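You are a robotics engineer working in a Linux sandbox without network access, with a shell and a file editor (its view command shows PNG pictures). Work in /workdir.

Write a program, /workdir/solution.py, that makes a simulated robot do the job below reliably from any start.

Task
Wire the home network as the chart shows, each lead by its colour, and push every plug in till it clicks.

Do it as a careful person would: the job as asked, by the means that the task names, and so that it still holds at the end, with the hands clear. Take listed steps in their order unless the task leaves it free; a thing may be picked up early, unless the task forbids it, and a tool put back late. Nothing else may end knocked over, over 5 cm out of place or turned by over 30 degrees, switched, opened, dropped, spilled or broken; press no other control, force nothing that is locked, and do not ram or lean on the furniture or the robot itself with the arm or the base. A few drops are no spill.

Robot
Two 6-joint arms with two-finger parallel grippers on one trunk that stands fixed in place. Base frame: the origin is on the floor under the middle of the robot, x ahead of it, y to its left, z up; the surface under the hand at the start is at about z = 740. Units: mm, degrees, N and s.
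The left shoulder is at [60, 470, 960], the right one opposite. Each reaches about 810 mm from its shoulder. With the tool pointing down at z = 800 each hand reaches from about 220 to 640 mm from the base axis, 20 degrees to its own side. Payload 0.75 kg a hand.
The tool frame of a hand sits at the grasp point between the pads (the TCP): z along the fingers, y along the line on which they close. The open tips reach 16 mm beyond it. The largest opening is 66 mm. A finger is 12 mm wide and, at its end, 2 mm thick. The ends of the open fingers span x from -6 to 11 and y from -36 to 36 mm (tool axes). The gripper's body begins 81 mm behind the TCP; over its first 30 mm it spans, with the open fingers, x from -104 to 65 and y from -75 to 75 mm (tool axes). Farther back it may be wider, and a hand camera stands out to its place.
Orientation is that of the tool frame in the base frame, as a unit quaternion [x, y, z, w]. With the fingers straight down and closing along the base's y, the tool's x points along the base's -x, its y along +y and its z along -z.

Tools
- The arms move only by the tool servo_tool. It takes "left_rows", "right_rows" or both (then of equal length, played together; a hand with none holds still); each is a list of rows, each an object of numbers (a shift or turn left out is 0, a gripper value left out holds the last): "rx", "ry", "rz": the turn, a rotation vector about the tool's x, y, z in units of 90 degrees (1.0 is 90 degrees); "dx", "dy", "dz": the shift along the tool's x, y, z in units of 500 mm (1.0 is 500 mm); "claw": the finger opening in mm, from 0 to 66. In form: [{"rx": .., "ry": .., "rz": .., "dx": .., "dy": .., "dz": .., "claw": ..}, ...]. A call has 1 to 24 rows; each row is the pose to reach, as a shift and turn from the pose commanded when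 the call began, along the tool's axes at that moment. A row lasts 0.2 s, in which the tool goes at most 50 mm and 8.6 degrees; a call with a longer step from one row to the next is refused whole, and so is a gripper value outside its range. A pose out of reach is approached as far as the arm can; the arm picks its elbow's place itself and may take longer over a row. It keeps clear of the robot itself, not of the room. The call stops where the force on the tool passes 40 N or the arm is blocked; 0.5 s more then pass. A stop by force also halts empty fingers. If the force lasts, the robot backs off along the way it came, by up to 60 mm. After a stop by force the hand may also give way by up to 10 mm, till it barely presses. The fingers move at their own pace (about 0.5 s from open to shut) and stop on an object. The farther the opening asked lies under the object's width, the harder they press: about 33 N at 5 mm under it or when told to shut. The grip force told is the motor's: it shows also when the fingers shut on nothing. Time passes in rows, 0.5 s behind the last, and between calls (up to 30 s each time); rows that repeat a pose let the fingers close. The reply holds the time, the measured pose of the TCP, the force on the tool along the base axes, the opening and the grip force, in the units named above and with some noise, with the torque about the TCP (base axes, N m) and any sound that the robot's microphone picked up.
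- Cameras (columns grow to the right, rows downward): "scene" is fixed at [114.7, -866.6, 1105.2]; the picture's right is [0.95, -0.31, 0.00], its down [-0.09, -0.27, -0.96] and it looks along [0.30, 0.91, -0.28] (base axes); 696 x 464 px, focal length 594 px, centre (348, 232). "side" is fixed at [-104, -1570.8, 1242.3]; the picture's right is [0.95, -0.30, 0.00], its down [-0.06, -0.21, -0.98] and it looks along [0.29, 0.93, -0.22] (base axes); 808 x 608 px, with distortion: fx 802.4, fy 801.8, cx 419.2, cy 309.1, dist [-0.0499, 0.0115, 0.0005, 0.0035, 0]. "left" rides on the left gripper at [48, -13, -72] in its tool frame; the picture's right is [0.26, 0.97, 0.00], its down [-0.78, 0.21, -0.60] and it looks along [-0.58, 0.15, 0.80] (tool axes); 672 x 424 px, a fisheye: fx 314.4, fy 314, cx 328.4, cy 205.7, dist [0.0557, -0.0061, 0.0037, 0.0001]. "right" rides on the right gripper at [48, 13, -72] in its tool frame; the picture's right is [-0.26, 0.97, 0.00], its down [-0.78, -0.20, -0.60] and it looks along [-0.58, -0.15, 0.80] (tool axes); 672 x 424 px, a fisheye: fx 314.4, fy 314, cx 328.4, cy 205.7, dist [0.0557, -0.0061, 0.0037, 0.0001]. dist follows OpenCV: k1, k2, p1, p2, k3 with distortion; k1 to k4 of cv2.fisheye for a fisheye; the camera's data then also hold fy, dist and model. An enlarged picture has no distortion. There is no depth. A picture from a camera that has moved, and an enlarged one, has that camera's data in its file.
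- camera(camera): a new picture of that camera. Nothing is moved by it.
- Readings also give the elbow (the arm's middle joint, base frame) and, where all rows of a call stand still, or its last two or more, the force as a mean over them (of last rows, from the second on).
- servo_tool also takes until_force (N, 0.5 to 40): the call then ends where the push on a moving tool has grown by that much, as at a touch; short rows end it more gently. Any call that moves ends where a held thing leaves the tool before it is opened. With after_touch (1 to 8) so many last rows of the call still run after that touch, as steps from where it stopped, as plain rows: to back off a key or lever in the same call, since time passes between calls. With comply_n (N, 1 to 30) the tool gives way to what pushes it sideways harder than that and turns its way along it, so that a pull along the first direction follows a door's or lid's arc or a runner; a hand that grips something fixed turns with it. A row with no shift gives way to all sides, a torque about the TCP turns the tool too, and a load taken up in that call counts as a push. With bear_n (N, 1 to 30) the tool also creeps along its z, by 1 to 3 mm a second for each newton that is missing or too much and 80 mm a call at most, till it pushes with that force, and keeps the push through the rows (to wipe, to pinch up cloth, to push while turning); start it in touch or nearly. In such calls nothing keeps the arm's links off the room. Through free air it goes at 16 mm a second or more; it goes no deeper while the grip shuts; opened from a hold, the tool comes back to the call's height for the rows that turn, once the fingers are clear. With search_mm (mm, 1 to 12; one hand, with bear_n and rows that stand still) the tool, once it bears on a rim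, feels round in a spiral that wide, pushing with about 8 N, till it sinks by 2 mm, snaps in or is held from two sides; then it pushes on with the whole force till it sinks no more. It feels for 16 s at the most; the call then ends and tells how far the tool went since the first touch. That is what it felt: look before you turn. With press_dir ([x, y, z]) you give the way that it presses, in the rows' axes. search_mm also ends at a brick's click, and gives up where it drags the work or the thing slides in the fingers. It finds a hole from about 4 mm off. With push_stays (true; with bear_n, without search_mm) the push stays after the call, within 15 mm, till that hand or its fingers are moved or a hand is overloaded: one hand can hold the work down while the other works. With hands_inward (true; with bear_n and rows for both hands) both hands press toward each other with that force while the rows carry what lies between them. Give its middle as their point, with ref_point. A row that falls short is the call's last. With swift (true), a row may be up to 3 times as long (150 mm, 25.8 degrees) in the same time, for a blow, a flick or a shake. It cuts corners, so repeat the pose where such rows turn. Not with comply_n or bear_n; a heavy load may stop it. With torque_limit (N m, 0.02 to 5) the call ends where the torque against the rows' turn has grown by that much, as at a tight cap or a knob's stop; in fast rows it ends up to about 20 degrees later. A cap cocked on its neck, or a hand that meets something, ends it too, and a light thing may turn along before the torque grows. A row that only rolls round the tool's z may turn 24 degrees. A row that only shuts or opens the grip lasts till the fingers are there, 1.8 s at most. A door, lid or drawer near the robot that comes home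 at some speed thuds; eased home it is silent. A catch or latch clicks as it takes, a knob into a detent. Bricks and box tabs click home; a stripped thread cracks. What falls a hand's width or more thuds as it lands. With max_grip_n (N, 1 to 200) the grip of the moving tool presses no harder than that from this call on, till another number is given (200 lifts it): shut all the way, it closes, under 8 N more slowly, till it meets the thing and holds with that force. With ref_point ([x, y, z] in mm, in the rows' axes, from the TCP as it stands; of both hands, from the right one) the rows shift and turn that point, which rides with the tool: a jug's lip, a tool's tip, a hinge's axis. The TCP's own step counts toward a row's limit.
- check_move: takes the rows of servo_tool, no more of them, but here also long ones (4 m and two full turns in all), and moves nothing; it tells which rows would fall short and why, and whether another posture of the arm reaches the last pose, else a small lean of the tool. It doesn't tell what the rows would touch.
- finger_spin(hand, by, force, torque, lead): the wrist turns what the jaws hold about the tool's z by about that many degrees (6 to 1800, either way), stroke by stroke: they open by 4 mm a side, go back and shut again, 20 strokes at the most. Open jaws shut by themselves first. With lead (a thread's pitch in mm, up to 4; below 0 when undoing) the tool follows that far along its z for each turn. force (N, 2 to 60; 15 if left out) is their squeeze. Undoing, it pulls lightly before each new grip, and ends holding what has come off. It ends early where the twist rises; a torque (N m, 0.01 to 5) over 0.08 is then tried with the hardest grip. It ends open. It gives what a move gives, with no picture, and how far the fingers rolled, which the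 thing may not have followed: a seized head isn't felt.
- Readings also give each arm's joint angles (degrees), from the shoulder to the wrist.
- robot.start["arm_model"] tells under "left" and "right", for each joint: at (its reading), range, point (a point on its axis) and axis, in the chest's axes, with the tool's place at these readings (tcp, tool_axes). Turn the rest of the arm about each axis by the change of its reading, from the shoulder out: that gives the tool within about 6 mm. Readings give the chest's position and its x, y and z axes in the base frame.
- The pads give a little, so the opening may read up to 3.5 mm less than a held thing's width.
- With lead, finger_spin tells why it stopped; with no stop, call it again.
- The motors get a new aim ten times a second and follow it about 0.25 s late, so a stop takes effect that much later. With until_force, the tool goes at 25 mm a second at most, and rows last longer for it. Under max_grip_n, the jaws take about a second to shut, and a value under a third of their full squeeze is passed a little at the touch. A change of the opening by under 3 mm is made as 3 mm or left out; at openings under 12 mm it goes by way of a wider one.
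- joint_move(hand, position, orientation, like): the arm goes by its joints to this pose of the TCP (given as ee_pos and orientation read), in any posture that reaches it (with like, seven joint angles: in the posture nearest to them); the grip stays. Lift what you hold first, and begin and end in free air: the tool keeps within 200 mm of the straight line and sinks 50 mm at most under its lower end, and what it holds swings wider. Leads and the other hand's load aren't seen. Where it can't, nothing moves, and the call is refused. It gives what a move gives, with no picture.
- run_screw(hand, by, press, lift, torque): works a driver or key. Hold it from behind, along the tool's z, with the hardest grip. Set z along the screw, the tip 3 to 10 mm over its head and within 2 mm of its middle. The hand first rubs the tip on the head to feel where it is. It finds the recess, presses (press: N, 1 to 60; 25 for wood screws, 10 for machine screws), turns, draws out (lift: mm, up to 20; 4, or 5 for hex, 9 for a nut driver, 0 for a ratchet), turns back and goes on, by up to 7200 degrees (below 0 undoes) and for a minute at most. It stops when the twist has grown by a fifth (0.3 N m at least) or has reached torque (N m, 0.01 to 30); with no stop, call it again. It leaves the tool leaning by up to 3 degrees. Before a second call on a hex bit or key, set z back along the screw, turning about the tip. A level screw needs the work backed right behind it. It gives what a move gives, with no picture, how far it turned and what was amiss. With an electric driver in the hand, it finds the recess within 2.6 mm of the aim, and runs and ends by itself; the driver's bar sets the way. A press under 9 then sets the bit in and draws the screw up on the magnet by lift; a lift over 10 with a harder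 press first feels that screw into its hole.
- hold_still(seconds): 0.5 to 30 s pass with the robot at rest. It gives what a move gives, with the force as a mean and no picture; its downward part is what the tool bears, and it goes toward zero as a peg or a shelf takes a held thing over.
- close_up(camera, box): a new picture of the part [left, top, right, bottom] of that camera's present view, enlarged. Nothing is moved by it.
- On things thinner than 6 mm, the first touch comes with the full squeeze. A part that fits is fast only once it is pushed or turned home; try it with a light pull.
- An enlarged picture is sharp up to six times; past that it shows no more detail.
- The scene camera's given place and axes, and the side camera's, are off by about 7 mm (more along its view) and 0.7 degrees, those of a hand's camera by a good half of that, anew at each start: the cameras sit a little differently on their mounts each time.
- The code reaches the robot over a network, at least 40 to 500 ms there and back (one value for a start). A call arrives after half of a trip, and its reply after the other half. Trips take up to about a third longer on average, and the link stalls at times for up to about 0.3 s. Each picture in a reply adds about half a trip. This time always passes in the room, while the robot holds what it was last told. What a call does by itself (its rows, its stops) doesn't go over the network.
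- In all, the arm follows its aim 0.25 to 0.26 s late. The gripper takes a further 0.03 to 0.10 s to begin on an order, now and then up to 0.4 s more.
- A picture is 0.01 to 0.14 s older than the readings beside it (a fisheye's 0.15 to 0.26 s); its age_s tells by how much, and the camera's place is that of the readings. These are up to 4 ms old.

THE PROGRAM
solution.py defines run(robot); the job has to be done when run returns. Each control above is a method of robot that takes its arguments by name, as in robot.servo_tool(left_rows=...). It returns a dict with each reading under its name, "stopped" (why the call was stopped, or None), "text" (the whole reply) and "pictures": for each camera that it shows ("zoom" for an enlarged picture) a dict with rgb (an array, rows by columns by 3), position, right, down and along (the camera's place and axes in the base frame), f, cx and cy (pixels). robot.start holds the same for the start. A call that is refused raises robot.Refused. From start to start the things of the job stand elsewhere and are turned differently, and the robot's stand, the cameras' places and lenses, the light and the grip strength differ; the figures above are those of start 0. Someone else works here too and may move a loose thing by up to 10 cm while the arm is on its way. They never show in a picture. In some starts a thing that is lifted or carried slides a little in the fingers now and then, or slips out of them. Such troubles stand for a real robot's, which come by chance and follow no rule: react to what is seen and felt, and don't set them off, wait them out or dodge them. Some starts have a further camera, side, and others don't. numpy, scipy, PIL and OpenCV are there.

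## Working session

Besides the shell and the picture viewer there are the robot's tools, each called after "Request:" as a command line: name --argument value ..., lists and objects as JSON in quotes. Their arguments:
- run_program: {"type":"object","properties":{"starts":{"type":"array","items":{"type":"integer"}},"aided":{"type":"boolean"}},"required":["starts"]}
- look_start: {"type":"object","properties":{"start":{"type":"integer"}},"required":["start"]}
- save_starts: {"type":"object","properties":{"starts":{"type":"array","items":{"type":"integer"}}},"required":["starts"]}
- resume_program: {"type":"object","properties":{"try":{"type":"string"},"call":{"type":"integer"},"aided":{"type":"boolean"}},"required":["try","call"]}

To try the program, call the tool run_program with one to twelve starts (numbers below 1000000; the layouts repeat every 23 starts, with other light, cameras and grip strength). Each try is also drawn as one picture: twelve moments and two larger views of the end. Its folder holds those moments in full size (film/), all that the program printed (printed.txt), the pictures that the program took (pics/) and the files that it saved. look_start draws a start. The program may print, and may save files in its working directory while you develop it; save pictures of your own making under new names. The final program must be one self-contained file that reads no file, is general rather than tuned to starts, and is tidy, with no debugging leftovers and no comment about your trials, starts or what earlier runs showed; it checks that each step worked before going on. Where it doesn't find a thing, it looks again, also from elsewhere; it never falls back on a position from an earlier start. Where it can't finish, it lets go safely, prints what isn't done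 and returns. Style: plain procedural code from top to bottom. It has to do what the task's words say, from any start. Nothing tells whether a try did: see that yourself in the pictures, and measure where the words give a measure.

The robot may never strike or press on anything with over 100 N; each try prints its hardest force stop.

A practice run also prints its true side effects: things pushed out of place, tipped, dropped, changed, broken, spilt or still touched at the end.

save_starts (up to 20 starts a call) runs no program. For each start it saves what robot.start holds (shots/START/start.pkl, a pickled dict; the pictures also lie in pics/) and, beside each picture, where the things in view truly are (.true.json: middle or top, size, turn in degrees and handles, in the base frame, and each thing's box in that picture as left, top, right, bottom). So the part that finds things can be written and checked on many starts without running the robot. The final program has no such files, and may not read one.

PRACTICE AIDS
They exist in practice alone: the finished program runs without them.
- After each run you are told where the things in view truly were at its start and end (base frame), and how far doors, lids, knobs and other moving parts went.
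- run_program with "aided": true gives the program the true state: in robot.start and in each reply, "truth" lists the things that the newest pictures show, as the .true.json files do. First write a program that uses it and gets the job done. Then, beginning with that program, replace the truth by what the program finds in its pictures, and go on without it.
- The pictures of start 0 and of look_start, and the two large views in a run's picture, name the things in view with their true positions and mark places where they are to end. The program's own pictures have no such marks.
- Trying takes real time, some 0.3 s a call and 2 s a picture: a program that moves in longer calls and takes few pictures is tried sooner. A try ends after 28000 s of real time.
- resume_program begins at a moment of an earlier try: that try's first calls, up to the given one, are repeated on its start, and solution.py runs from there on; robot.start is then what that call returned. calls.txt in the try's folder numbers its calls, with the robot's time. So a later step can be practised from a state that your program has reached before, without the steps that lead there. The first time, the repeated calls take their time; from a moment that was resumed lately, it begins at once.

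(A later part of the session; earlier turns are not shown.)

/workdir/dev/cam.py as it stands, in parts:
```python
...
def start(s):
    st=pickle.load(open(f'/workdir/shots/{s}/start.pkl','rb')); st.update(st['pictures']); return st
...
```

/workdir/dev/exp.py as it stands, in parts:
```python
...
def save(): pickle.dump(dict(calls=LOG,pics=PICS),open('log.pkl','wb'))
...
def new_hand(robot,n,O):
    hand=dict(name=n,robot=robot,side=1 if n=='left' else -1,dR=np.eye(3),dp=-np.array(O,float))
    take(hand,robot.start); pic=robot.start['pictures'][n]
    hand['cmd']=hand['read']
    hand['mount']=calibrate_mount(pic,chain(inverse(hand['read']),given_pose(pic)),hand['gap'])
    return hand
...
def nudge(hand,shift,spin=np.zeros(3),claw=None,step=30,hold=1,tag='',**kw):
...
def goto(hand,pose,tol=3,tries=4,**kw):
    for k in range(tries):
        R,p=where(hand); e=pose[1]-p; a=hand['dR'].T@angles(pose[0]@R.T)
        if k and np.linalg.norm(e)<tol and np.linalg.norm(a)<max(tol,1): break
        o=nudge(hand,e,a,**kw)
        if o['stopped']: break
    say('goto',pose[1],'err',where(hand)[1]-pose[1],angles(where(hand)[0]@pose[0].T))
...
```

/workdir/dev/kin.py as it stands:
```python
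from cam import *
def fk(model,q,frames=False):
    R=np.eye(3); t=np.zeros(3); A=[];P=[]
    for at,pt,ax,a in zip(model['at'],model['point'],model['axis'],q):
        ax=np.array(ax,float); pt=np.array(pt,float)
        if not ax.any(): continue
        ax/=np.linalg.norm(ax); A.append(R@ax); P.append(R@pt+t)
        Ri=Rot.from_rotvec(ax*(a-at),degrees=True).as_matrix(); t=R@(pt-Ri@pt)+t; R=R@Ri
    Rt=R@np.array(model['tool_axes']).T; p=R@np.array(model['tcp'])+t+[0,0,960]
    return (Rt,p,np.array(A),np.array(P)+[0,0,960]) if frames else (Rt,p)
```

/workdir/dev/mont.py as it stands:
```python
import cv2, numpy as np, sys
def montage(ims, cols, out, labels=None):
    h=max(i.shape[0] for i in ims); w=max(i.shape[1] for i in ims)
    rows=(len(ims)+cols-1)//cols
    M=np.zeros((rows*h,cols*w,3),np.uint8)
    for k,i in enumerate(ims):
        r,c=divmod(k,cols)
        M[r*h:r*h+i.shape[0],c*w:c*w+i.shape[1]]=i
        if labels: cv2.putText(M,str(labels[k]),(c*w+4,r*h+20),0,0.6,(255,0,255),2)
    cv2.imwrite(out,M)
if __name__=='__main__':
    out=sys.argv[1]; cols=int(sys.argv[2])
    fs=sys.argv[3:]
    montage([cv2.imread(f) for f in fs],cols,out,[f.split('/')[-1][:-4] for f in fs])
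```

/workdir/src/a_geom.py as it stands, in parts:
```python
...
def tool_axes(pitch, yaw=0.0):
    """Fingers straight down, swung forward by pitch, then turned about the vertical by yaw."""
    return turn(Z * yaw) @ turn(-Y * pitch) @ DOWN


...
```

```bash
cd /workdir && cat runs/006_start0/log.txt | cut -c1-260
```

```text
[525.  35. 740.]
  1  right d [ 11.6 -23.  -97.1] at [-179.3 -170.4  175.9] lag [ 0.7 -0.4 -4.1] [-0.67  0.51 -0.15] F [ 1.5  3.3 -0.9] gap 65.9 0.1   
goto [-180. -170.  180.] err [ 0.7 -0.4 -4.1] [-0.67  0.51 -0.15]
look 0 over 4 213 0.86 [-521.37  -41.01 -742.27] [-2.45 -0.41  0.89]
[(array([ -82., -228.,    7.]), 27.0, 90), (array([-133., -131.,    7.]), 27.0, 90)]
  2  right d [  74.07  -61.58 -108.33] at [-101.17 -231.71   77.53] lag [1.13 5.88 8.13] [ 0.76 -0.54 -0.18] F [-0.4 -0.4  1. ] gap 36.0 0.1   
  3  right d [ -0.43  -6.28 -12.23] at [-102.37 -237.61   64.23] lag [0.36 6.26 7.05] [ 0.64 -0.45  0.3 ] F [ 0.1 -0.7  0.3] gap 36.0 0.1   
goto [-101.6  -237.99   65.3 ] err [-0.77  0.38 -1.07] [-0.12  0.11  0.47]
look 1 pre 2 96 0.88 [-519.16  -40.64 -739.97] [-1.74 -0.91  0.72]
  4  right d [ 16.38   8.34 -38.23] at [ -87.66 -232.44   23.83] lag [-3.52  2.72  2.58] [0.41 0.6  0.21] F [-2.1 -0.6  1.8] gap 36.0 0.1   
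  5  right d [3.88 3.54 4.47] at [ -83.16 -231.34   27.03] lag [-2.9   0.29  1.31] [ 0.4   0.48 -0.13] F [-1.  -1.4  1.3] gap 36.0 0.0   
  6  right d [-0.62  2.44  1.27] at [ -83.06 -229.84   27.43] lag [-2.19 -0.65  0.44] [ 0.42  0.1  -0.02] F [-0.8  0.3  0.5] gap 36.0 0.1   
  7  right d [-0.72  0.94  0.87] at [ -82.46 -230.34   27.53] lag [-0.87 -2.08 -0.33] [ 0.04 -0.12 -0.25] F [-1.6 -1.8 -0.1] gap 36.0 0.1   
goto [ -83.78 -228.91   28.3 ] err [ 1.32 -1.44 -0.77] [-0.38 -0.23 -0.24]
look 2 pre2 1 65 0.92 [-518.62  -39.71 -738.94] [-1.57 -1.    0.83]
  8  right d [-1.87  0.5  -8.26] at [ -83.52 -227.41   23.56] lag [-0.6  -0.58  2.94] [ 0.09 -0.02 -0.01] F [-2.3 -1.4  2.3] gap 36.0 0.0   
  9  right d [-0.27 -1.5  -3.26] at [ -83.42 -226.41   20.96] lag [-0.23  1.92  3.6 ] [0.53 0.04 0.21] F [-0.6 -0.3  0.6] gap 36.0 0.0   
  10  right d [-0.37 -2.5  -0.66] at [ -83.02 -226.81   20.76] lag [0.53 4.01 4.06] [0.93 0.1  0.19] F [-0.1 -0.2  1. ] gap 36.0 0.0   
  11  right d [-0.77 -2.1  -0.46] at [ -83.02 -228.21   20.46] lag [1.3  4.71 4.23] [0.69 0.01 0.32] F [-0.2  0.1  0.6] gap 36.0 0.1   
goto [ -83.78 -228.91   20.3 ] err [0.77 0.7  0.16] [-0.24 -0.09  0.13]
look 3 at 1 53 0.91 [-518.47  -39.31 -738.57] [-1.22 -1.02  1.01]
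  12 grip right d [0. 0. 0.] at [ -82.67 -228.61   20.43] lag [1.5  3.91 3.83] [ 0.78 -0.08  0.1 ] F [-0.2  0.2  0.5] gap 13.8 32.9   
look 4 held 1 37 0.71 [-518.5   -39.17 -738.27] [-1.35 -1.    0.93]
[(array([-133., -131.,    7.]), 27.0, 90), (array([ -82., -229.,    8.]), 27.0, 90)]
  13  right d [-1.08 -0.43 49.57] at [ -85.7  -231.57   60.73] lag [-0.42  1.25 -5.74] [-0.11  0.75  0.14] F [ 1.7  1.5 -1.5] gap 13.8 33.0   
  14  right d [1.92 2.67 9.57] at [ -83.8  -230.07   69.43] lag [-0.44  0.08 -6.61] [-0.35  0.97  0.1 ] F [ 1.5  1.1 -2. ] gap 13.8 33.1   
goto [ -83.78 -228.91   70.3 ] err [-0.02 -1.17 -0.87] [-0.24  0.22 -0.05]
look 6 lifted 3 109 0.72 [-521.55  -41.35 -741.07] [-2.09 -0.22  0.69]
[(array([-133., -131.,    7.]), 27.0, 90), (array([ -87., -232.,   53.]), 27.0, 88)]
  15  right d [  26.85 -152.75   26.37] at [ -60.45 -383.05   93.53] lag [-0.89  2.03 -6.08] [0.49 0.88 0.25] F [ 1.5  0.7 -2.5] gap 13.8 33.4   
  16  right d [ 0.45 -1.95 -0.53] at [ -58.85 -385.35   94.23] lag [ 0.25  1.69 -4.86] [ 0.38  0.28 -0.01] F [ 2.2  0.4 -0.8] gap 13.8 33.4   
  17  right d [-1.15  0.35 -1.23] at [ -63.05 -385.75   91.63] lag [-2.8   0.94 -6.23] [0.02 1.09 0.16] F [ 1.5  1.2 -1.5] gap 13.8 33.1   
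  18  right d [3.05 0.75 1.37] at [ -59.55 -385.15   93.93] lag [-2.35  0.79 -5.31] [ 0.28  0.81 -0.09] F [-0.4  0.4 -0.4] gap 13.8 33.0   
goto [ -60. -385.   93.] err [ 0.45 -0.15  0.93] [ 0.25 -0.28 -0.25]
look 8 stand 2 115 0.73 [-521.86  -39.64 -739.94] [-1.97  0.05  0.74]
[(array([-129., -132.,    9.]), 55.0, 90), (array([ -60., -384.,   82.]), 0.0, 89)]
  19  right d [ 14.86  -1.56 -17.06] at [ -46.16 -383.84   84.56] lag [-3.51  1.95  1.25] [0.39 0.59 0.1 ] F [-2.   0.1  1.8] gap 13.8 33.2   
  20  right d [ 1.16 -1.16 -6.56] at [ -44.16 -384.54   78.76] lag [-2.66  2.4   2.01] [0.8  0.21 0.14] F [-0.4 -1.3  1.4] gap 13.8 33.0   
  21  right d [-0.84 -0.46 -0.76] at [ -44.96 -385.14   77.46] lag [-2.62  2.26  1.46] [0.84 0.21 0.19] F [-2.2 -0.2  1.2] gap 13.8 32.9   
goto [ -45. -385.   78.] err [ 0.04 -0.14 -0.54] [ 0.05 -0.01  0.06]
look 10 stand 1 83 0.7 [-521.02  -39.84 -739.5 ] [-1.82  0.22  0.8 ]
[(array([-128., -135.,    7.]), 58.0, 90), (array([ -44., -386.,   65.]), 0.0, 90)]
  22  right d [ -0.88   0.34 -19.9 ] at [ -42.62 -386.64   58.9 ] lag [-0.24  0.61  2.36] [ 0.71  0.05 -0.16] F [ 0.  -1.1  1.4] gap 13.8 32.6   
  23  right d [-2.38  1.64 -0.9 ] at [ -42.62 -383.64   59.4 ] lag [2.14 1.97 3.77] [ 0.79 -0.47 -0.08] F [0.5 0.6 0.6] gap 13.8 32.9   
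  24  right d [-2.38 -1.36 -1.4 ] at [ -44.62 -384.34   58.  ] lag [2.52 2.62 3.77] [ 0.8  -0.67 -0.15] F [1.3 0.1 0.6] gap 13.8 33.0   
goto [ -45. -385.   58.] err [0.38 0.66 0.  ] [ 0.02 -0.2  -0.06]
look 12 stand 1 48 0.55 [-520.19  -39.81 -737.5 ] [-2.16  0.03  0.97]
[(array([-127., -135.,    7.]), 59.0, 90), (array([ -44., -384.,   46.]), 0.0, 90)]
  25  right d [ -1.21  -0.69 -14.2 ] at [ -46.49 -384.21   46.  ] lag [1.03 3.42 3.97] [ 0.77 -0.34 -0.21] F [-1.   0.9  1.3] gap 13.8 32.4   
  26  right d [ 1.49 -0.79 -0.2 ] at [ -46.49 -385.11   44.6 ] lag [-0.45  3.31  2.77] [0.6  0.25 0.2 ] F [-1.   0.5  1.3] gap 13.8 33.2   
  27  right d [1.49 0.11 1.2 ] at [ -44.39 -384.01   45.4 ] lag [0.16 4.31 2.37] [1.   0.1  0.29] F [-0.9 -0.5  0.9] gap 13.8 32.9   
  28  right d [-0.61 -0.99  0.4 ] at [ -44.89 -386.41   45.  ] lag [0.27 2.9  1.57] [0.9  0.08 0.1 ] F [-0.3 -0.9  0.4] gap 13.8 33.6   
goto [ -45.  -385.    45.8] err [ 0.11 -1.41 -0.8 ] [-0.11 -0.03 -0.19]
look 14 stand 1 55 0.71 [-519.25  -39.33 -737.51] [-1.79  0.05  1.02]
[(array([-127., -136.,    7.]), 59.0, 90), (array([ -44., -386.,   32.]), 0.0, 90)]
  29  right d [10.95  0.93  0.81] at [ -36.05 -386.03   45.09] lag [-2.77  1.87  0.86] [ 0.79  0.08 -0.04] F [-2.6 -0.6  1.1] gap 13.8 32.9   
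  30  right d [3.05 1.03 0.71] at [ -32.75 -384.93   45.89] lag [-2.52  1.93  0.95] [ 0.54  0.11 -0.1 ] F [-2.2 -0.8  1.2] gap 13.8 32.9   
goto [ -33.  -385.    45.8] err [0.25 0.07 0.09] [-0.25  0.03 -0.06]
look 16 near 1 56 0.71 [-519.96  -39.41 -737.98] [-1.73  0.22  1.02]
[(array([-127., -136.,    7.]), 58.0, 90), (array([ -34., -385.,   32.]), 0.0, 90)]
  31 push right d [3. 0. 0.] at [ -29.86 -384.31   45.62] lag [-1.92  2.63  1.15] [0.47 0.22 0.12] F [-2.   0.   0.7] gap 13.8 33.1   
[(array([-127., -136.,    7.]), 58.0, 90), (array([ -30., -385.,   32.]), 0.0, 90)]
  32 push right d [3. 0. 0.] at [ -27.26 -383.81   45.12] lag [-2.32  3.13  0.65] [0.47 0.33 0.12] F [-2.7 -0.4  1.6] gap 13.8 32.9   
[(array([-127., -136.,    7.]), 59.0, 90), (array([ -27., -384.,   32.]), 0.0, 90)]
  33 push right d [3. 0. 0.] at [ -24.06 -383.61   44.92] lag [-2.12  3.33  0.45] [0.5  0.33 0.01] F [-1.9  0.   1.7] gap 13.8 32.9   
[(array([-127., -136.,    7.]), 59.0, 90), (array([ -24., -384.,   31.]), 0.0, 90)]
  34 push right d [3. 0. 0.] at [ -22.66 -384.21   44.72] lag [-3.72  2.73  0.25] [ 0.4   0.44 -0.02] F [-5.4 -0.5  3. ] gap 13.8 33.3   
[(array([-127., -137.,    7.]), 59.0, 90), (array([ -23., -385.,   31.]), 0.0, 90)]
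  35 push right d [3. 0. 0.] at [ -22.26 -384.21   44.72] lag [-6.32  2.73  0.25] [ 0.43  0.59 -0.13] F [-16.2  -4.7  11. ] gap 13.8 33.5   
[(array([-127., -137.,    7.]), 59.0, 90), (array([ -23., -385.,   31.]), 0.0, 89)]
  36 push right d [3. 0. 0.] at [ -21.86 -384.11   43.52] lag [-8.92  2.83 -0.95] [ 0.29  1.06 -0.05] F [-19.5  -4.1  10.9] gap 13.8 33.3   
[(array([-127., -137.,    7.]), 59.0, 90), (array([ -23., -385.,   30.]), 0.0, 93)]
  37 push right d [3. 0. 0.] at [ -21.06 -383.91   40.92] lag [-11.12   3.03  -3.55] [ 0.04  1.31 -0.01] F [-21.   -4.3  11.8] gap 13.9 32.6   
[(array([-127., -137.,    7.]), 59.0, 90), (array([ -24., -385.,   27.]), 0.0, 99)]
  38 push right d [3. 0. 0.] at [ -19.66 -384.01   38.82] lag [-12.72   2.93  -5.65] [0.08 1.67 0.25] F [-21.   -3.9   8.4] gap 13.8 33.1   
[(array([-127., -137.,    7.]), 59.0, 90), (array([ -23., -385.,   25.]), 0.0, 105)]
  39 push right d [3. 0. 0.] at [ -18.06 -384.11   36.52] lag [-14.12   2.83  -7.95] [-0.17  2.04  0.29] F [-22.7  -5.8   8.6] gap 13.8 33.5   
[(array([-127., -137.,    7.]), 59.0, 90), (array([ -23., -385.,   22.]), 0.0, 112)]
  40 push right d [3. 0. 0.] at [ -17.06 -384.01   35.72] lag [-16.12   2.93  -8.75] [-0.16  2.26  0.29] F [-22.4  -4.6   7. ] gap 13.8 33.0   
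[(array([-127., -137.,    7.]), 60.0, 90), (array([ -22., -385.,   21.]), 0.0, 115)]
  41 push right d [3. 0. 0.] at [ -15.16 -384.11   34.32] lag [-17.22   2.83 -10.15] [-0.31  2.51  0.37] F [-25.8  -6.5   6.8] gap 13.8 32.7   
[(array([-127., -137.,    7.]), 60.0, 90), (array([ -22., -385.,   19.]), 0.0, 120)]
  42 push right d [3. 0. 0.] at [ -13.16 -384.01   33.02] lag [-18.22   2.93 -11.45] [-0.23  2.73  0.15] F [-26.3  -5.    8.1] gap 13.9 32.9   
[(array([-127., -137.,    7.]), 60.0, 90), (array([ -21., -384.,   18.]), 0.0, 123)]
time: 70.9
left_ee_pos: [317.0, 155.3, 1039.6]
left_orientation: [0.002, 1.0, 0.007, -0.004]
left_force: [-0.5, 1.3, 0.1]
left_torque: [0.0, 0.01, -0.05]
left_finger_gap: 65.9
left_gripper_force: 0.1
left_joint angles: [50.8, 9.8, 0.0, 81.4, 0.0, 89.8, 50.5]
left_elbow: [129.2, 384.9, 1245.1]
right_ee_pos: [506.8, -344.6, 771.0]
right_orientation: [0.009, 0.96, 0.004, 0.279]
right_force: [-26.3, -5.0, 8.1]
right_torque: [-0.04, 0.25, -0.04]
right_finger_gap: 13.9
right_gripper_force: 32.9
right_joint angles: [20.2, 29.5, 0.0, 117.8, -79.8, 10.6, 97.9]
right_elbow: [247.0, -401.1, 1192.1]
right joints allow a turn about the tool's z of: [80.0, -280.0]
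chest position: [-0.5, 0.1, 960.0]
chest axes: [[1.0, 0.0, 0.0006], [0.0, 1.0, 0.0], [-0.0006, 0.0, 1.0]]
  43 open right d [0. 0. 0.] at [  -8.86 -380.41   34.92] lag [-13.92   6.53  -9.55] [0.2  2.   0.29] F [-25.7  -5.3  10.3] gap 36.0 0.4   
  44  right d [-30.   0.  50.] at [ -22.86 -384.81   87.62] lag [ 2.08  2.13 -6.85] [ 0.43  0.81 -0.13] F [ 2.2  1.3 -2. ] gap 35.8 0.0   
look 29 after 2 103 0.9 [-522.67  -39.25 -740.08] [-2.    0.74  0.62]
[(array([-127., -138.,    7.]), 60.0, 90), (array([ -31., -378.,    9.]), -6.0, 94)]
```

View /workdir/runs/006_start0/film.png

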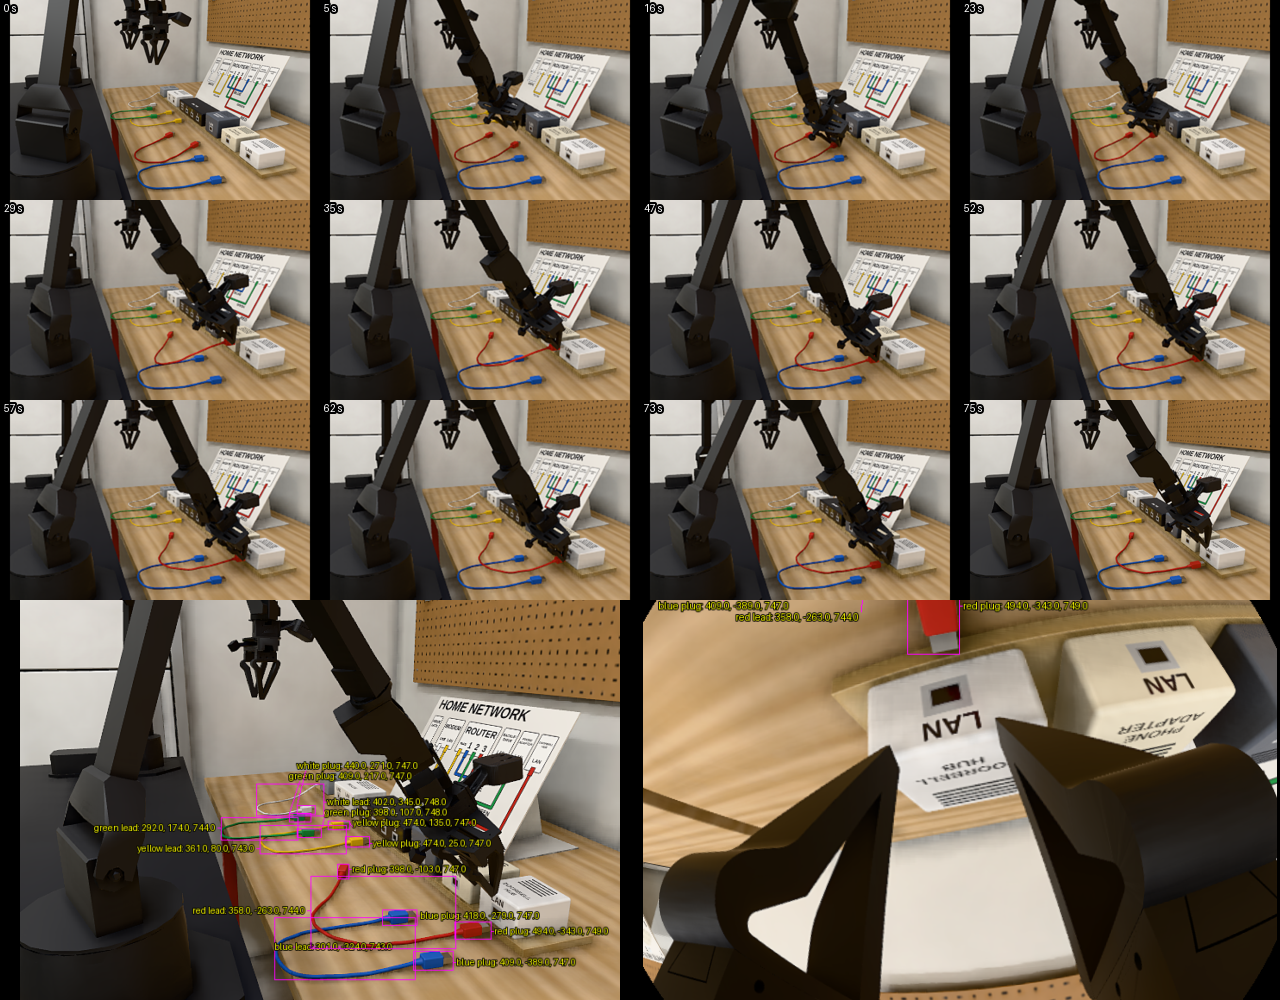

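```bash
cd /workdir && cat > dev/show.py <<'E'
import sys,pickle,cv2,numpy as np
sys.path.insert(0,'/workdir/dev')
from mont import montage
run=sys.argv[1]; L=pickle.load(open(f'/workdir/runs/{run}/log.pkl','rb'))['pics']
idx=[int(a) for a in sys.argv[3:]]
montage([L[i]['rgb'][:,:,::-1] for i in idx],int(sys.argv[2]),'/workdir/viz/a.png',[f"{i} {L[i]['tag']}" for i in idx])
E
python3 dev/show.py 006_start0 2 1 3 4 8 10 12 16 20; cp viz/a.png viz/b.png; python3 dev/show.py 006_start0 2 5 9 11 15
```

```text
(no output)
```

View /workdir/viz/b.png

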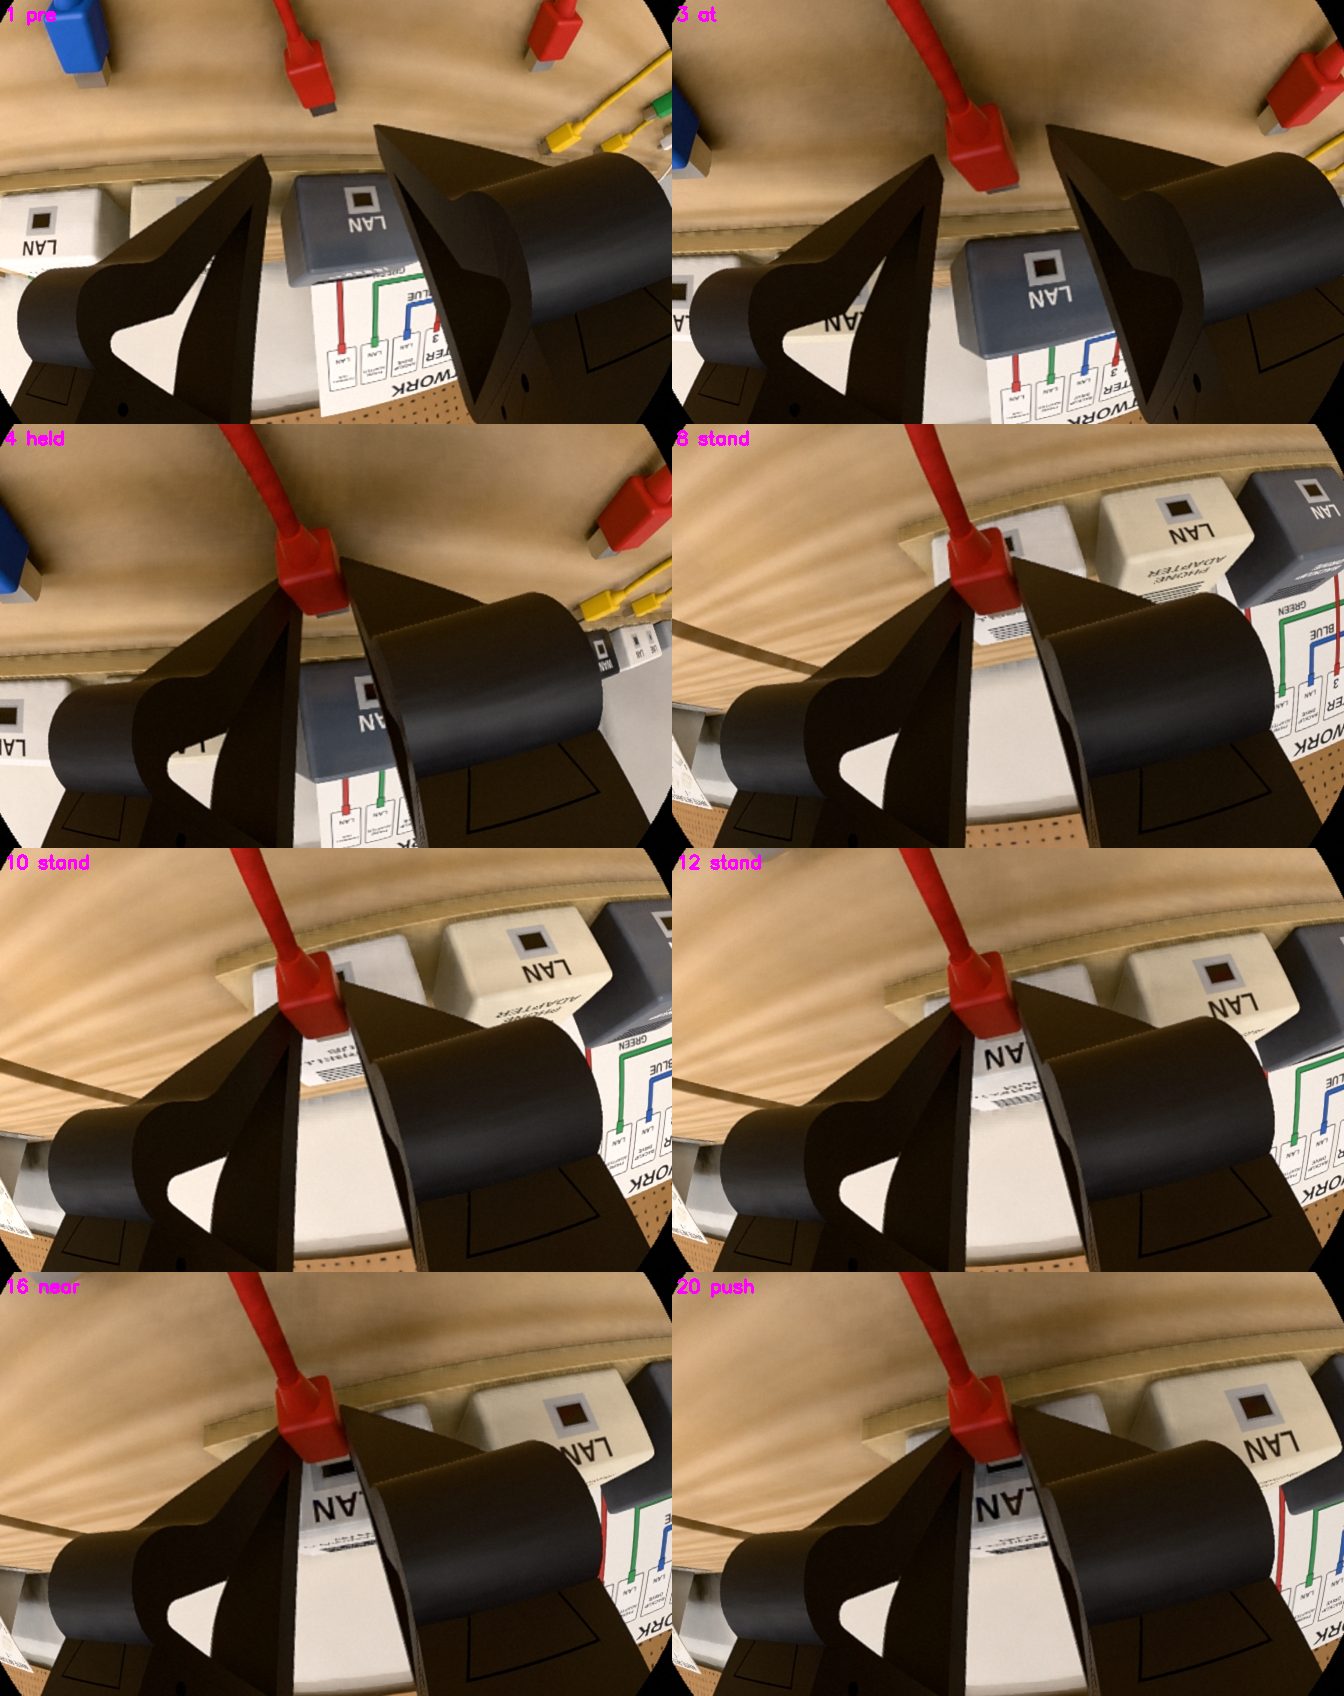

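View /workdir/viz/a.png

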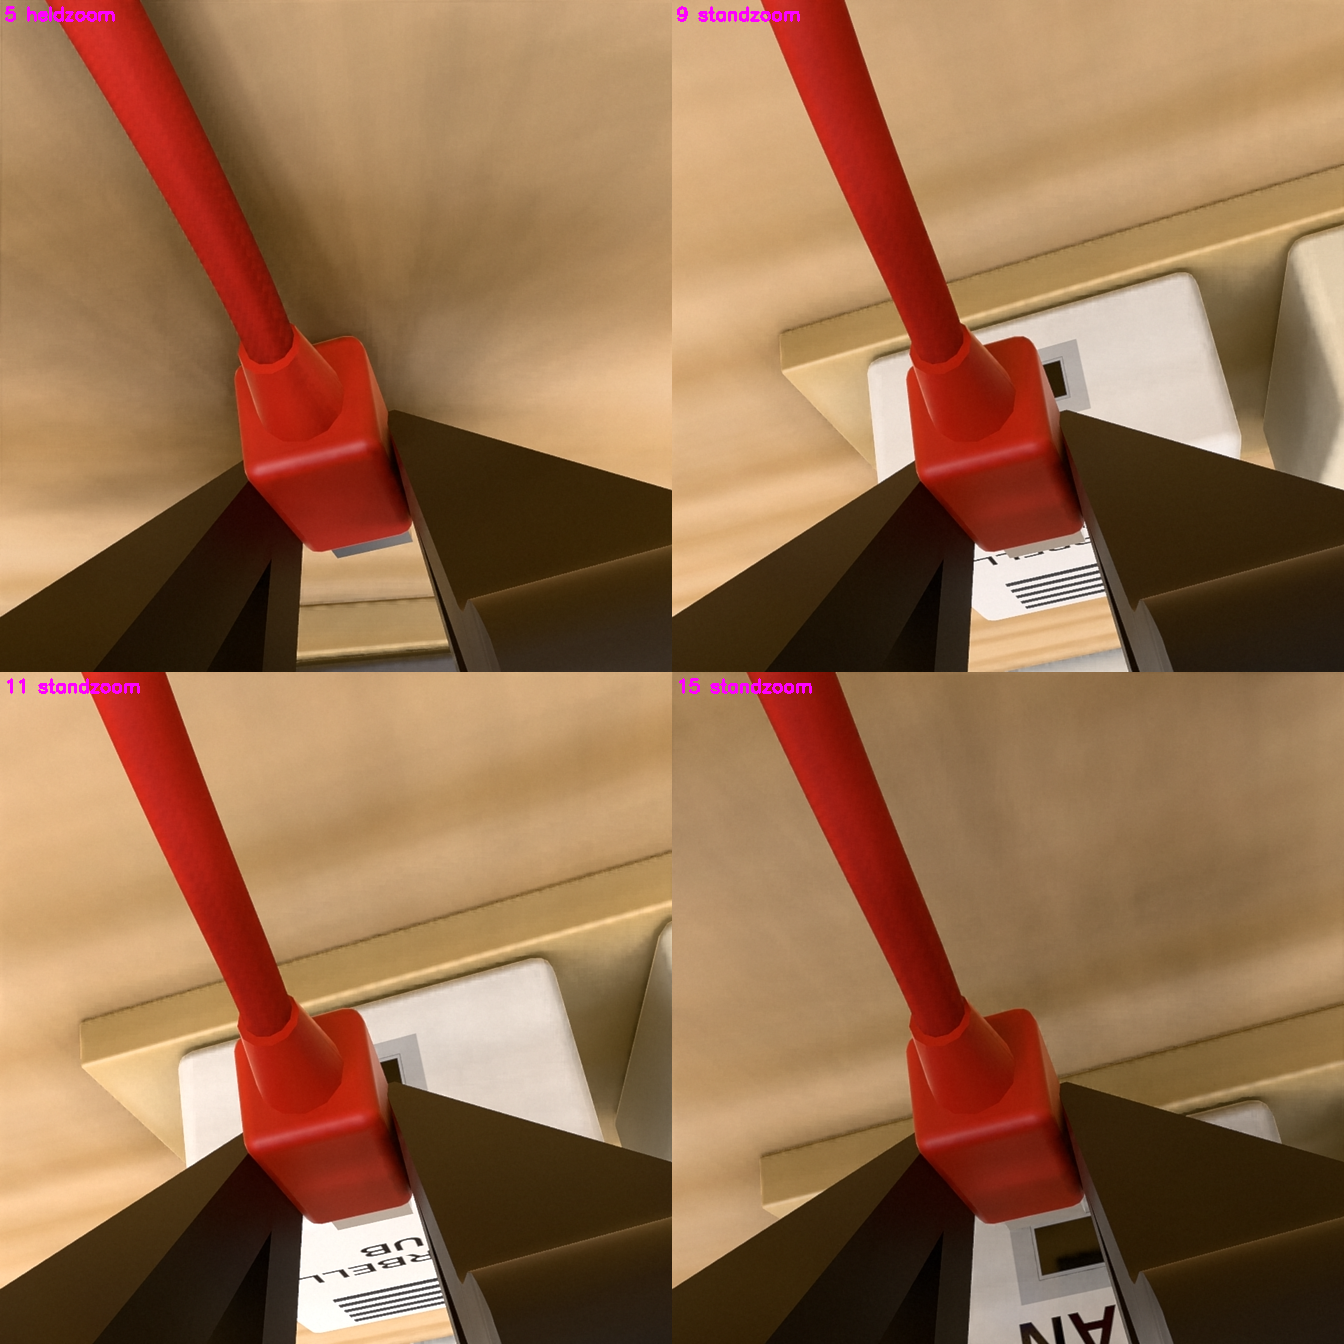

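```bash
cd /workdir && cat > /tmp/a.py <<'E'
import sys; sys.path.insert(0,'dev')
from kin import *
L=pickle.load(open('runs/006_start0/log.pkl','rb'))['calls']; M=start(0)['arm_model']['right']
print(M)
def ik(R,p,q):
    q=np.array(q,float); idx=[0,1,3,4,5,6]
    for _ in range(20):
        Rt,pt,A,P=fk(M,q,True)
        J=np.vstack([np.cross(A,pt-P).T,A.T])
        e=np.r_[p-pt,Rot.from_matrix(R@Rt.T).as_rotvec()]
        q[idx]+=np.degrees(np.linalg.solve(J,e))
    return q[idx]
prev=None
for i,c in enumerate(L):
    qc=ik(*c['cmd'],c['q']); qm=ik(*c['read'],c['q'])
    if prev is not None: print(i+1,'dcmd',qc-prev[0],'dq',qm-prev[1],'e',qm-qc)
    prev=qc,qm
E
python3 /tmp/a.py
```

```text
{'at': [52.61, 18.92, 0.0, 72.58, 0.07, 89.35, 52.31], 'range': [[-175.0, 175.0], [-104.0, 70.0], [0.0, 0.0], [2.0, 178.0], [-175.0, 175.0], [-105.0, 126.0], [-175.0, 175.0]], 'point': [[60.0, -470.0, -48.1], [60.0, -470.0, 0.0], [60.0, -470.0, 0.0], [153.3, -348.0, 264.5], [274.7, -189.1, 259.2], [335.4, -109.7, 256.6], [334.3, -110.8, 151.9]], 'axis': [[0.0, 0.0, 1.0], [-0.7945, 0.6072, 0.0], [0.0, 0.0, 0.0], [-0.7945, 0.6072, 0.0], [0.607, 0.7943, -0.0262], [-0.7945, 0.6072, 0.0013], [-0.0101, -0.0111, -0.9999]], 'slides': [False, False, False, False, False, False, False], 'tcp': [333.4, -111.9, 56.9], 'tool_axes': [[-0.9999, -0.0045, 0.0093], [-0.0046, 0.9999, -0.011], [-0.0093, -0.011, -0.9999]]}
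2 dcmd [-19.38   8.18  19.53 -74.52 -46.83  40.32] dq [-18.64   6.62  19.37 -69.09 -47.05  35.68] e [ 0.6  -0.79 -0.56  5.71  0.19 -4.97]
3 dcmd [-0.4   1.59  0.02 -0.4   0.42 -0.29] dq [-0.42  1.66  0.11 -1.49  0.15  0.39] e [ 0.58 -0.72 -0.48  4.62 -0.09 -4.29]
4 dcmd [ -0.44   8.41  -4.98 -21.94   1.19  21.84] dq [ -0.71   8.53  -4.32 -24.19   0.48  24.18] e [ 0.31 -0.6   0.18  2.37 -0.8  -1.95]
5 dcmd [ 0.24 -0.17 -0.52  0.27  0.56 -0.37] dq [ 0.02 -0.04 -0.27 -2.34  0.93  2.33] e [ 0.09 -0.47  0.43 -0.25 -0.43  0.75]
6 dcmd [ 0.22 -0.13 -0.25  2.37 -0.37 -2.46] dq [ 0.09  0.04 -0.05 -1.99  0.06  1.61] e [-0.03 -0.3   0.62 -4.6  -0.    4.83]
7 dcmd [ 0.12 -0.17 -0.2   4.77 -0.39 -4.48] dq [ 0.09  0.01 -0.31  6.56 -0.03 -6.35] e [-0.07 -0.13  0.51 -2.81  0.35  2.97]
8 dcmd [ 0.04  1.25  0.04 -9.63  0.32  9.82] dq [ 0.08  0.8  -0.15 -5.86 -0.19  5.89] e [-0.03 -0.58  0.31  0.96 -0.16 -0.96]
9 dcmd [-0.04  0.46  0.19 -3.04  0.57  3.19] dq [-0.01  0.51 -0.06 -5.34  0.25  5.53] e [-0.   -0.53  0.06 -1.34 -0.48  1.38]
10 dcmd [-0.03 -0.05  0.26  1.95  0.32 -1.99] dq [ 0.    0.05 -0.05  1.11  0.1  -0.91] e [ 0.03 -0.44 -0.25 -2.19 -0.7   2.45]
11 dcmd [-0.03 -0.09  0.31  0.86  0.23 -1.09] dq [ 0.04 -0.02  0.03  3.34  0.19 -3.76] e [ 0.1  -0.37 -0.53  0.29 -0.74 -0.22]
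12 dcmd [-0. -0.  0. -0.  0.  0.] dq [-0.06  0.05  0.13 -1.32  0.24  1.49] e [ 0.05 -0.32 -0.39 -1.04 -0.5   1.27]
13 dcmd [  0.03  -8.36   0.63  59.7   -1.09 -60.11] dq [ -0.04  -7.08   0.52  63.62  -0.87 -64.18] e [-0.02  0.96 -0.51  2.88 -0.29 -2.8 ]
14 dcmd [ 0.07 -1.18 -0.01  0.29 -0.06 -0.1 ] dq [-0.04 -1.13 -0.02  2.4   0.06 -2.3 ] e [-0.14  1.01 -0.53  4.99 -0.16 -5.01]
15 dcmd [-16.27  -9.53   9.23  -5.01   5.65  13.71] dq [-16.23  -9.61   9.54  -8.93   4.98  17.83] e [-0.1   0.93 -0.22  1.07 -0.83 -0.89]
16 dcmd [-0.17  0.11 -0.11  0.65  0.28 -0.86] dq [-0.04  0.05 -0.04 -2.22  0.6   2.18] e [ 0.03  0.88 -0.15 -1.79 -0.52  2.16]
17 dcmd [-0.13  0.05 -0.07  2.83 -0.29 -3.  ] dq [-0.09 -0.08  0.07  6.53 -0.05 -6.9 ] e [ 0.07  0.75 -0.    1.91 -0.28 -1.75]
18 dcmd [-0.04  0.14 -0.15 -3.6  -0.23  3.81] dq [-0.07  0.01 -0.05 -4.83 -0.33  5.32] e [ 0.04  0.62  0.1   0.68 -0.38 -0.23]
19 dcmd [-1.17  4.52 -2.58 -8.77 -0.98  7.64] dq [-0.98  3.32 -2.39 -5.29 -0.85  4.09] e [ 0.22 -0.58  0.29  4.16 -0.24 -3.79]
20 dcmd [-0.18  1.2  -0.25 -3.37 -0.07  3.44] dq [-0.3   1.15 -0.13 -6.01 -0.49  6.13] e [ 0.11 -0.63  0.41  1.52 -0.67 -1.1 ]
21 dcmd [ 0.11  0.06 -0.11  2.42  0.36 -2.48] dq [ 0.05  0.13 -0.07  1.85  0.25 -1.97] e [ 0.04 -0.56  0.44  0.95 -0.78 -0.59]
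22 dcmd [  0.28   3.39   0.31 -17.33   0.43  17.92] dq [  0.06   3.46  -0.02 -17.63   0.61  18.2 ] e [-0.17 -0.48  0.11  0.65 -0.59 -0.31]
23 dcmd [ 0.22 -0.07  0.36 -1.08 -0.19  1.09] dq [ 0.31  0.    0.09 -2.59 -0.03  2.58] e [-0.07 -0.41 -0.16 -0.86 -0.43  1.18]
24 dcmd [-0.1  -0.06  0.26  1.41 -0.17 -1.41] dq [ 0.04  0.01  0.24  0.59  0.03 -0.42] e [ 0.07 -0.34 -0.18 -1.68 -0.24  2.17]
25 dcmd [ -0.23   2.35   0.06 -10.25   0.07  10.59] dq [-0.03  2.17  0.12 -8.1   0.02  8.65] e [ 0.26 -0.53 -0.12  0.47 -0.29  0.23]
26 dcmd [-0.19  0.17 -0.04 -2.27  0.13  2.07] dq [-0.28  0.18 -0.05 -0.47 -0.35 -0.17] e [ 0.18 -0.52 -0.12  2.27 -0.76 -2.01]
27 dcmd [ 0.08 -0.01  0.   -1.64  0.48  2.08] dq [ 0.02  0.13 -0.02 -4.22  0.29  4.74] e [ 0.11 -0.38 -0.14 -0.32 -0.96  0.64]
28 dcmd [ 0.07 -0.13  0.02  2.16  0.19 -2.23] dq [-0.05 -0.01  0.07  1.9   0.36 -1.96] e [-0.01 -0.26 -0.1  -0.57 -0.79  0.92]
29 dcmd [-0.48  0.93 -2.4   5.87 -0.56 -6.69] dq [-0.36  0.76 -1.73  4.62 -0.25 -5.22] e [ 0.11 -0.43  0.57 -1.82 -0.47  2.38]
30 dcmd [-0.12  0.18 -0.68  1.63 -0.31 -1.84] dq [ 0.    0.22 -0.82  3.12 -0.11 -3.32] e [ 0.23 -0.39  0.43 -0.33 -0.26  0.91]
31 dcmd [-0.18  0.29 -0.64  1.36 -0.17 -1.55] dq [-0.17  0.32 -0.86  2.64 -0.31 -3.05] e [ 0.24 -0.36  0.2   0.94 -0.41 -0.58]
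32 dcmd [-0.18  0.29 -0.64  1.41 -0.16 -1.6 ] dq [-0.1   0.35 -0.66  1.89 -0.16 -1.99] e [ 0.32 -0.3   0.18  1.43 -0.41 -0.98]
33 dcmd [-0.18  0.29 -0.64  1.46 -0.15 -1.64] dq [-0.14  0.36 -0.71  1.66 -0.09 -1.7 ] e [ 0.36 -0.23  0.11  1.63 -0.35 -1.05]
34 dcmd [-0.17  0.3  -0.65  1.5  -0.14 -1.69] dq [-0.14  0.16 -0.35  1.56 -0.04 -1.72] e [ 0.4  -0.37  0.41  1.69 -0.25 -1.08]
35 dcmd [-0.17  0.3  -0.65  1.55 -0.13 -1.73] dq [-0.03  0.04 -0.18  1.45 -0.05 -1.37] e [ 0.54 -0.63  0.88  1.59 -0.17 -0.71]
36 dcmd [-0.17  0.3  -0.65  1.6  -0.12 -1.77] dq [-0.05  0.23 -0.41  3.3  -0.13 -3.46] e [ 0.65 -0.7   1.12  3.29 -0.18 -2.4 ]
37 dcmd [-0.17  0.3  -0.66  1.64 -0.11 -1.82] dq [ 0.04  0.54 -0.42  1.    0.12 -1.1 ] e [ 0.86 -0.46  1.36  2.65  0.04 -1.68]
38 dcmd [-0.16  0.3  -0.66  1.69 -0.1  -1.86] dq [-0.25  0.45 -0.49  1.55 -0.41 -1.92] e [ 0.77 -0.32  1.53  2.51 -0.26 -1.75]
39 dcmd [-0.16  0.31 -0.66  1.73 -0.09 -1.89] dq [-0.07  0.55 -0.64  2.58  0.06 -2.78] e [ 0.86 -0.07  1.55  3.37 -0.12 -2.64]
40 dcmd [-0.16  0.31 -0.67  1.76 -0.08 -1.93] dq [-0.08  0.23 -0.37  1.85 -0.08 -1.91] e [ 0.94 -0.15  1.85  3.46 -0.12 -2.63]
41 dcmd [-0.16  0.31 -0.67  1.8  -0.06 -1.96] dq [-0.12  0.42 -0.6   2.33 -0.01 -2.57] e [ 0.97 -0.04  1.92  3.99 -0.07 -3.23]
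42 dcmd [-0.15  0.31 -0.68  1.83 -0.05 -1.99] dq [-0.1   0.42 -0.62  2.24  0.01 -2.1 ] e [ 1.03  0.07  1.97  4.4   0.   -3.34]
43 dcmd [-0.  0.  0. -0. -0.  0.] dq [ 0.19  0.21 -0.65 -1.86 -0.16  2.04] e [ 1.22  0.27  1.33  2.53 -0.16 -1.3 ]
44 dcmd [  1.64 -11.19   6.24  22.34   2.49 -21.48] dq [  0.34 -10.08   4.    21.86   2.28 -21.8 ] e [-0.08  1.38 -0.92  2.06 -0.37 -1.62]
```

```bash
cd /workdir && cat > dev/e2.py <<'E'
def run(robot):
    O=np.array([525,0,740.]); rng=np.random.default_rng(0)
    R=new_hand(robot,'right',O)
    for pitch,p in ((15,[-80,-380,80]),(40,[-80,-50,80])):
        goto(R,(tool_axes(pitch),np.array(p,float)),tol=3)
        for ax in (X,Y,Z):
            for s in [1]*6+[-1]*10+[1]*4:
                nudge(R,ax*s*1.0,tag='step')
        nudge(R,Z*10,tag='big')
        for k in range(3): nudge(R,Z*0,hold=5,tag='wait')
        nudge(R,-Z*10,tag='big')
        for k in range(3): nudge(R,Z*0,hold=5,tag='wait')
    save()
E
cat src/a_geom.py src/b_finger.py src/c_row.py dev/exp.py dev/e2.py > solution.py
```

```text
(no output)
```

Request:
run_program --starts '[0]' --aided true

```text
start 0: the program ran to its end; ended at 186 s after 139 calls; force stops 0; side effects: none; picture: runs/007_start0/film.png
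truly, at the start (base frame, mm): yellow lead middle [361.0, 80.0, 743.0]; yellow plug middle [474.0, 135.0, 747.0], turned -90.0 degrees; yellow plug middle [474.0, 25.0, 747.0], turned -90.0 degrees; blue lead middle [301.0, -324.0, 743.0]; blue plug middle [418.0, -279.0, 747.0], turned -95.0 degrees; blue plug middle [409.0, -389.0, 747.0], turned -95.0 degrees; green lead middle [292.0, 174.0, 744.0]; green plug middle [409.0, 217.0, 747.0], turned -96.0 degrees; green plug middle [398.0, 107.0, 748.0], turned -96.0 degrees; red lead middle [318.0, -196.0, 743.0]; red plug middle [392.0, -96.0, 747.0], turned -63.0 degrees; red plug middle [443.0, -193.0, 747.0], turned -63.0 degrees; white lead middle [402.0, 345.0, 748.0]; white plug middle [440.0, 271.0, 747.0], turned -82.0 degrees
truly, at the end (base frame, mm): yellow lead middle [361.0, 80.0, 743.0]; yellow plug middle [474.0, 135.0, 747.0], turned -90.0 degrees; yellow plug middle [474.0, 25.0, 747.0], turned -90.0 degrees; blue lead middle [301.0, -324.0, 743.0]; blue plug middle [418.0, -279.0, 747.0], turned -95.0 degrees; blue plug middle [409.0, -389.0, 747.0], turned -95.0 degrees; green lead middle [292.0, 174.0, 744.0]; green plug middle [409.0, 217.0, 747.0], turned -96.0 degrees; green plug middle [398.0, 107.0, 748.0], turned -96.0 degrees; red lead middle [318.0, -196.0, 743.0]; red plug middle [392.0, -96.0, 747.0], turned -63.0 degrees; red plug middle [443.0, -193.0, 747.0], turned -63.0 degrees; white lead middle [402.0, 345.0, 748.0]; white plug middle [440.0, 271.0, 747.0], turned -82.0 degrees; wiring chart middle [763.0, 70.0, 873.0], turned -86.0 degrees
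```

```bash
cd /workdir && cat > /tmp/a.py <<'E'
import sys; sys.path.insert(0,'dev')
from kin import *
L=pickle.load(open('runs/007_start0/log.pkl','rb'))['calls']; M=start(0)['arm_model']['right']
def ik(R,p,q):
    q=np.array(q,float); idx=[0,1,3,4,5,6]
    for _ in range(20):
        Rt,pt,A,P=fk(M,q,True)
        J=np.vstack([np.cross(A,pt-P).T,A.T])
        e=np.r_[p-pt,Rot.from_matrix(R@Rt.T).as_rotvec()]
        q[idx]+=np.degrees(np.linalg.solve(J,e))
    return q[idx]
import matplotlib; matplotlib.use('Agg'); import matplotlib.pyplot as plt
QC=np.array([ik(*c['cmd'],c['q']) for c in L]); QM=np.array([ik(*c['read'],c['q']) for c in L])
PC=np.array([c['cmd'][1] for c in L]); PM=np.array([c['read'][1] for c in L])
n=len(L); k=[i for i in range(1,n) if np.linalg.norm(PC[i]-PC[i-1])>100][0]
fig,ax=plt.subplots(9,2,figsize=(16,16))
for col,sl in enumerate((slice(0,k),slice(k,n))):
    for j in range(3): ax[j,col].plot(PC[sl,j],'.-'); ax[j,col].plot(PM[sl,j],'.-'); ax[j,col].grid()
    for j in range(6): ax[3+j,col].plot(QC[sl,j],'.-'); ax[3+j,col].plot(QM[sl,j],'.-'); ax[3+j,col].grid()
plt.tight_layout(); plt.savefig('viz/a.png',dpi=90)
E
python3 /tmp/a.py
```

```text
Traceback (most recent call last):
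  File "/tmp/a.py", line 12, in <module>
    import matplotlib; matplotlib.use('Agg'); import matplotlib.pyplot as plt
    ^^^^^^^^^^^^^^^^^
ModuleNotFoundError: No module named 'matplotlib'
```

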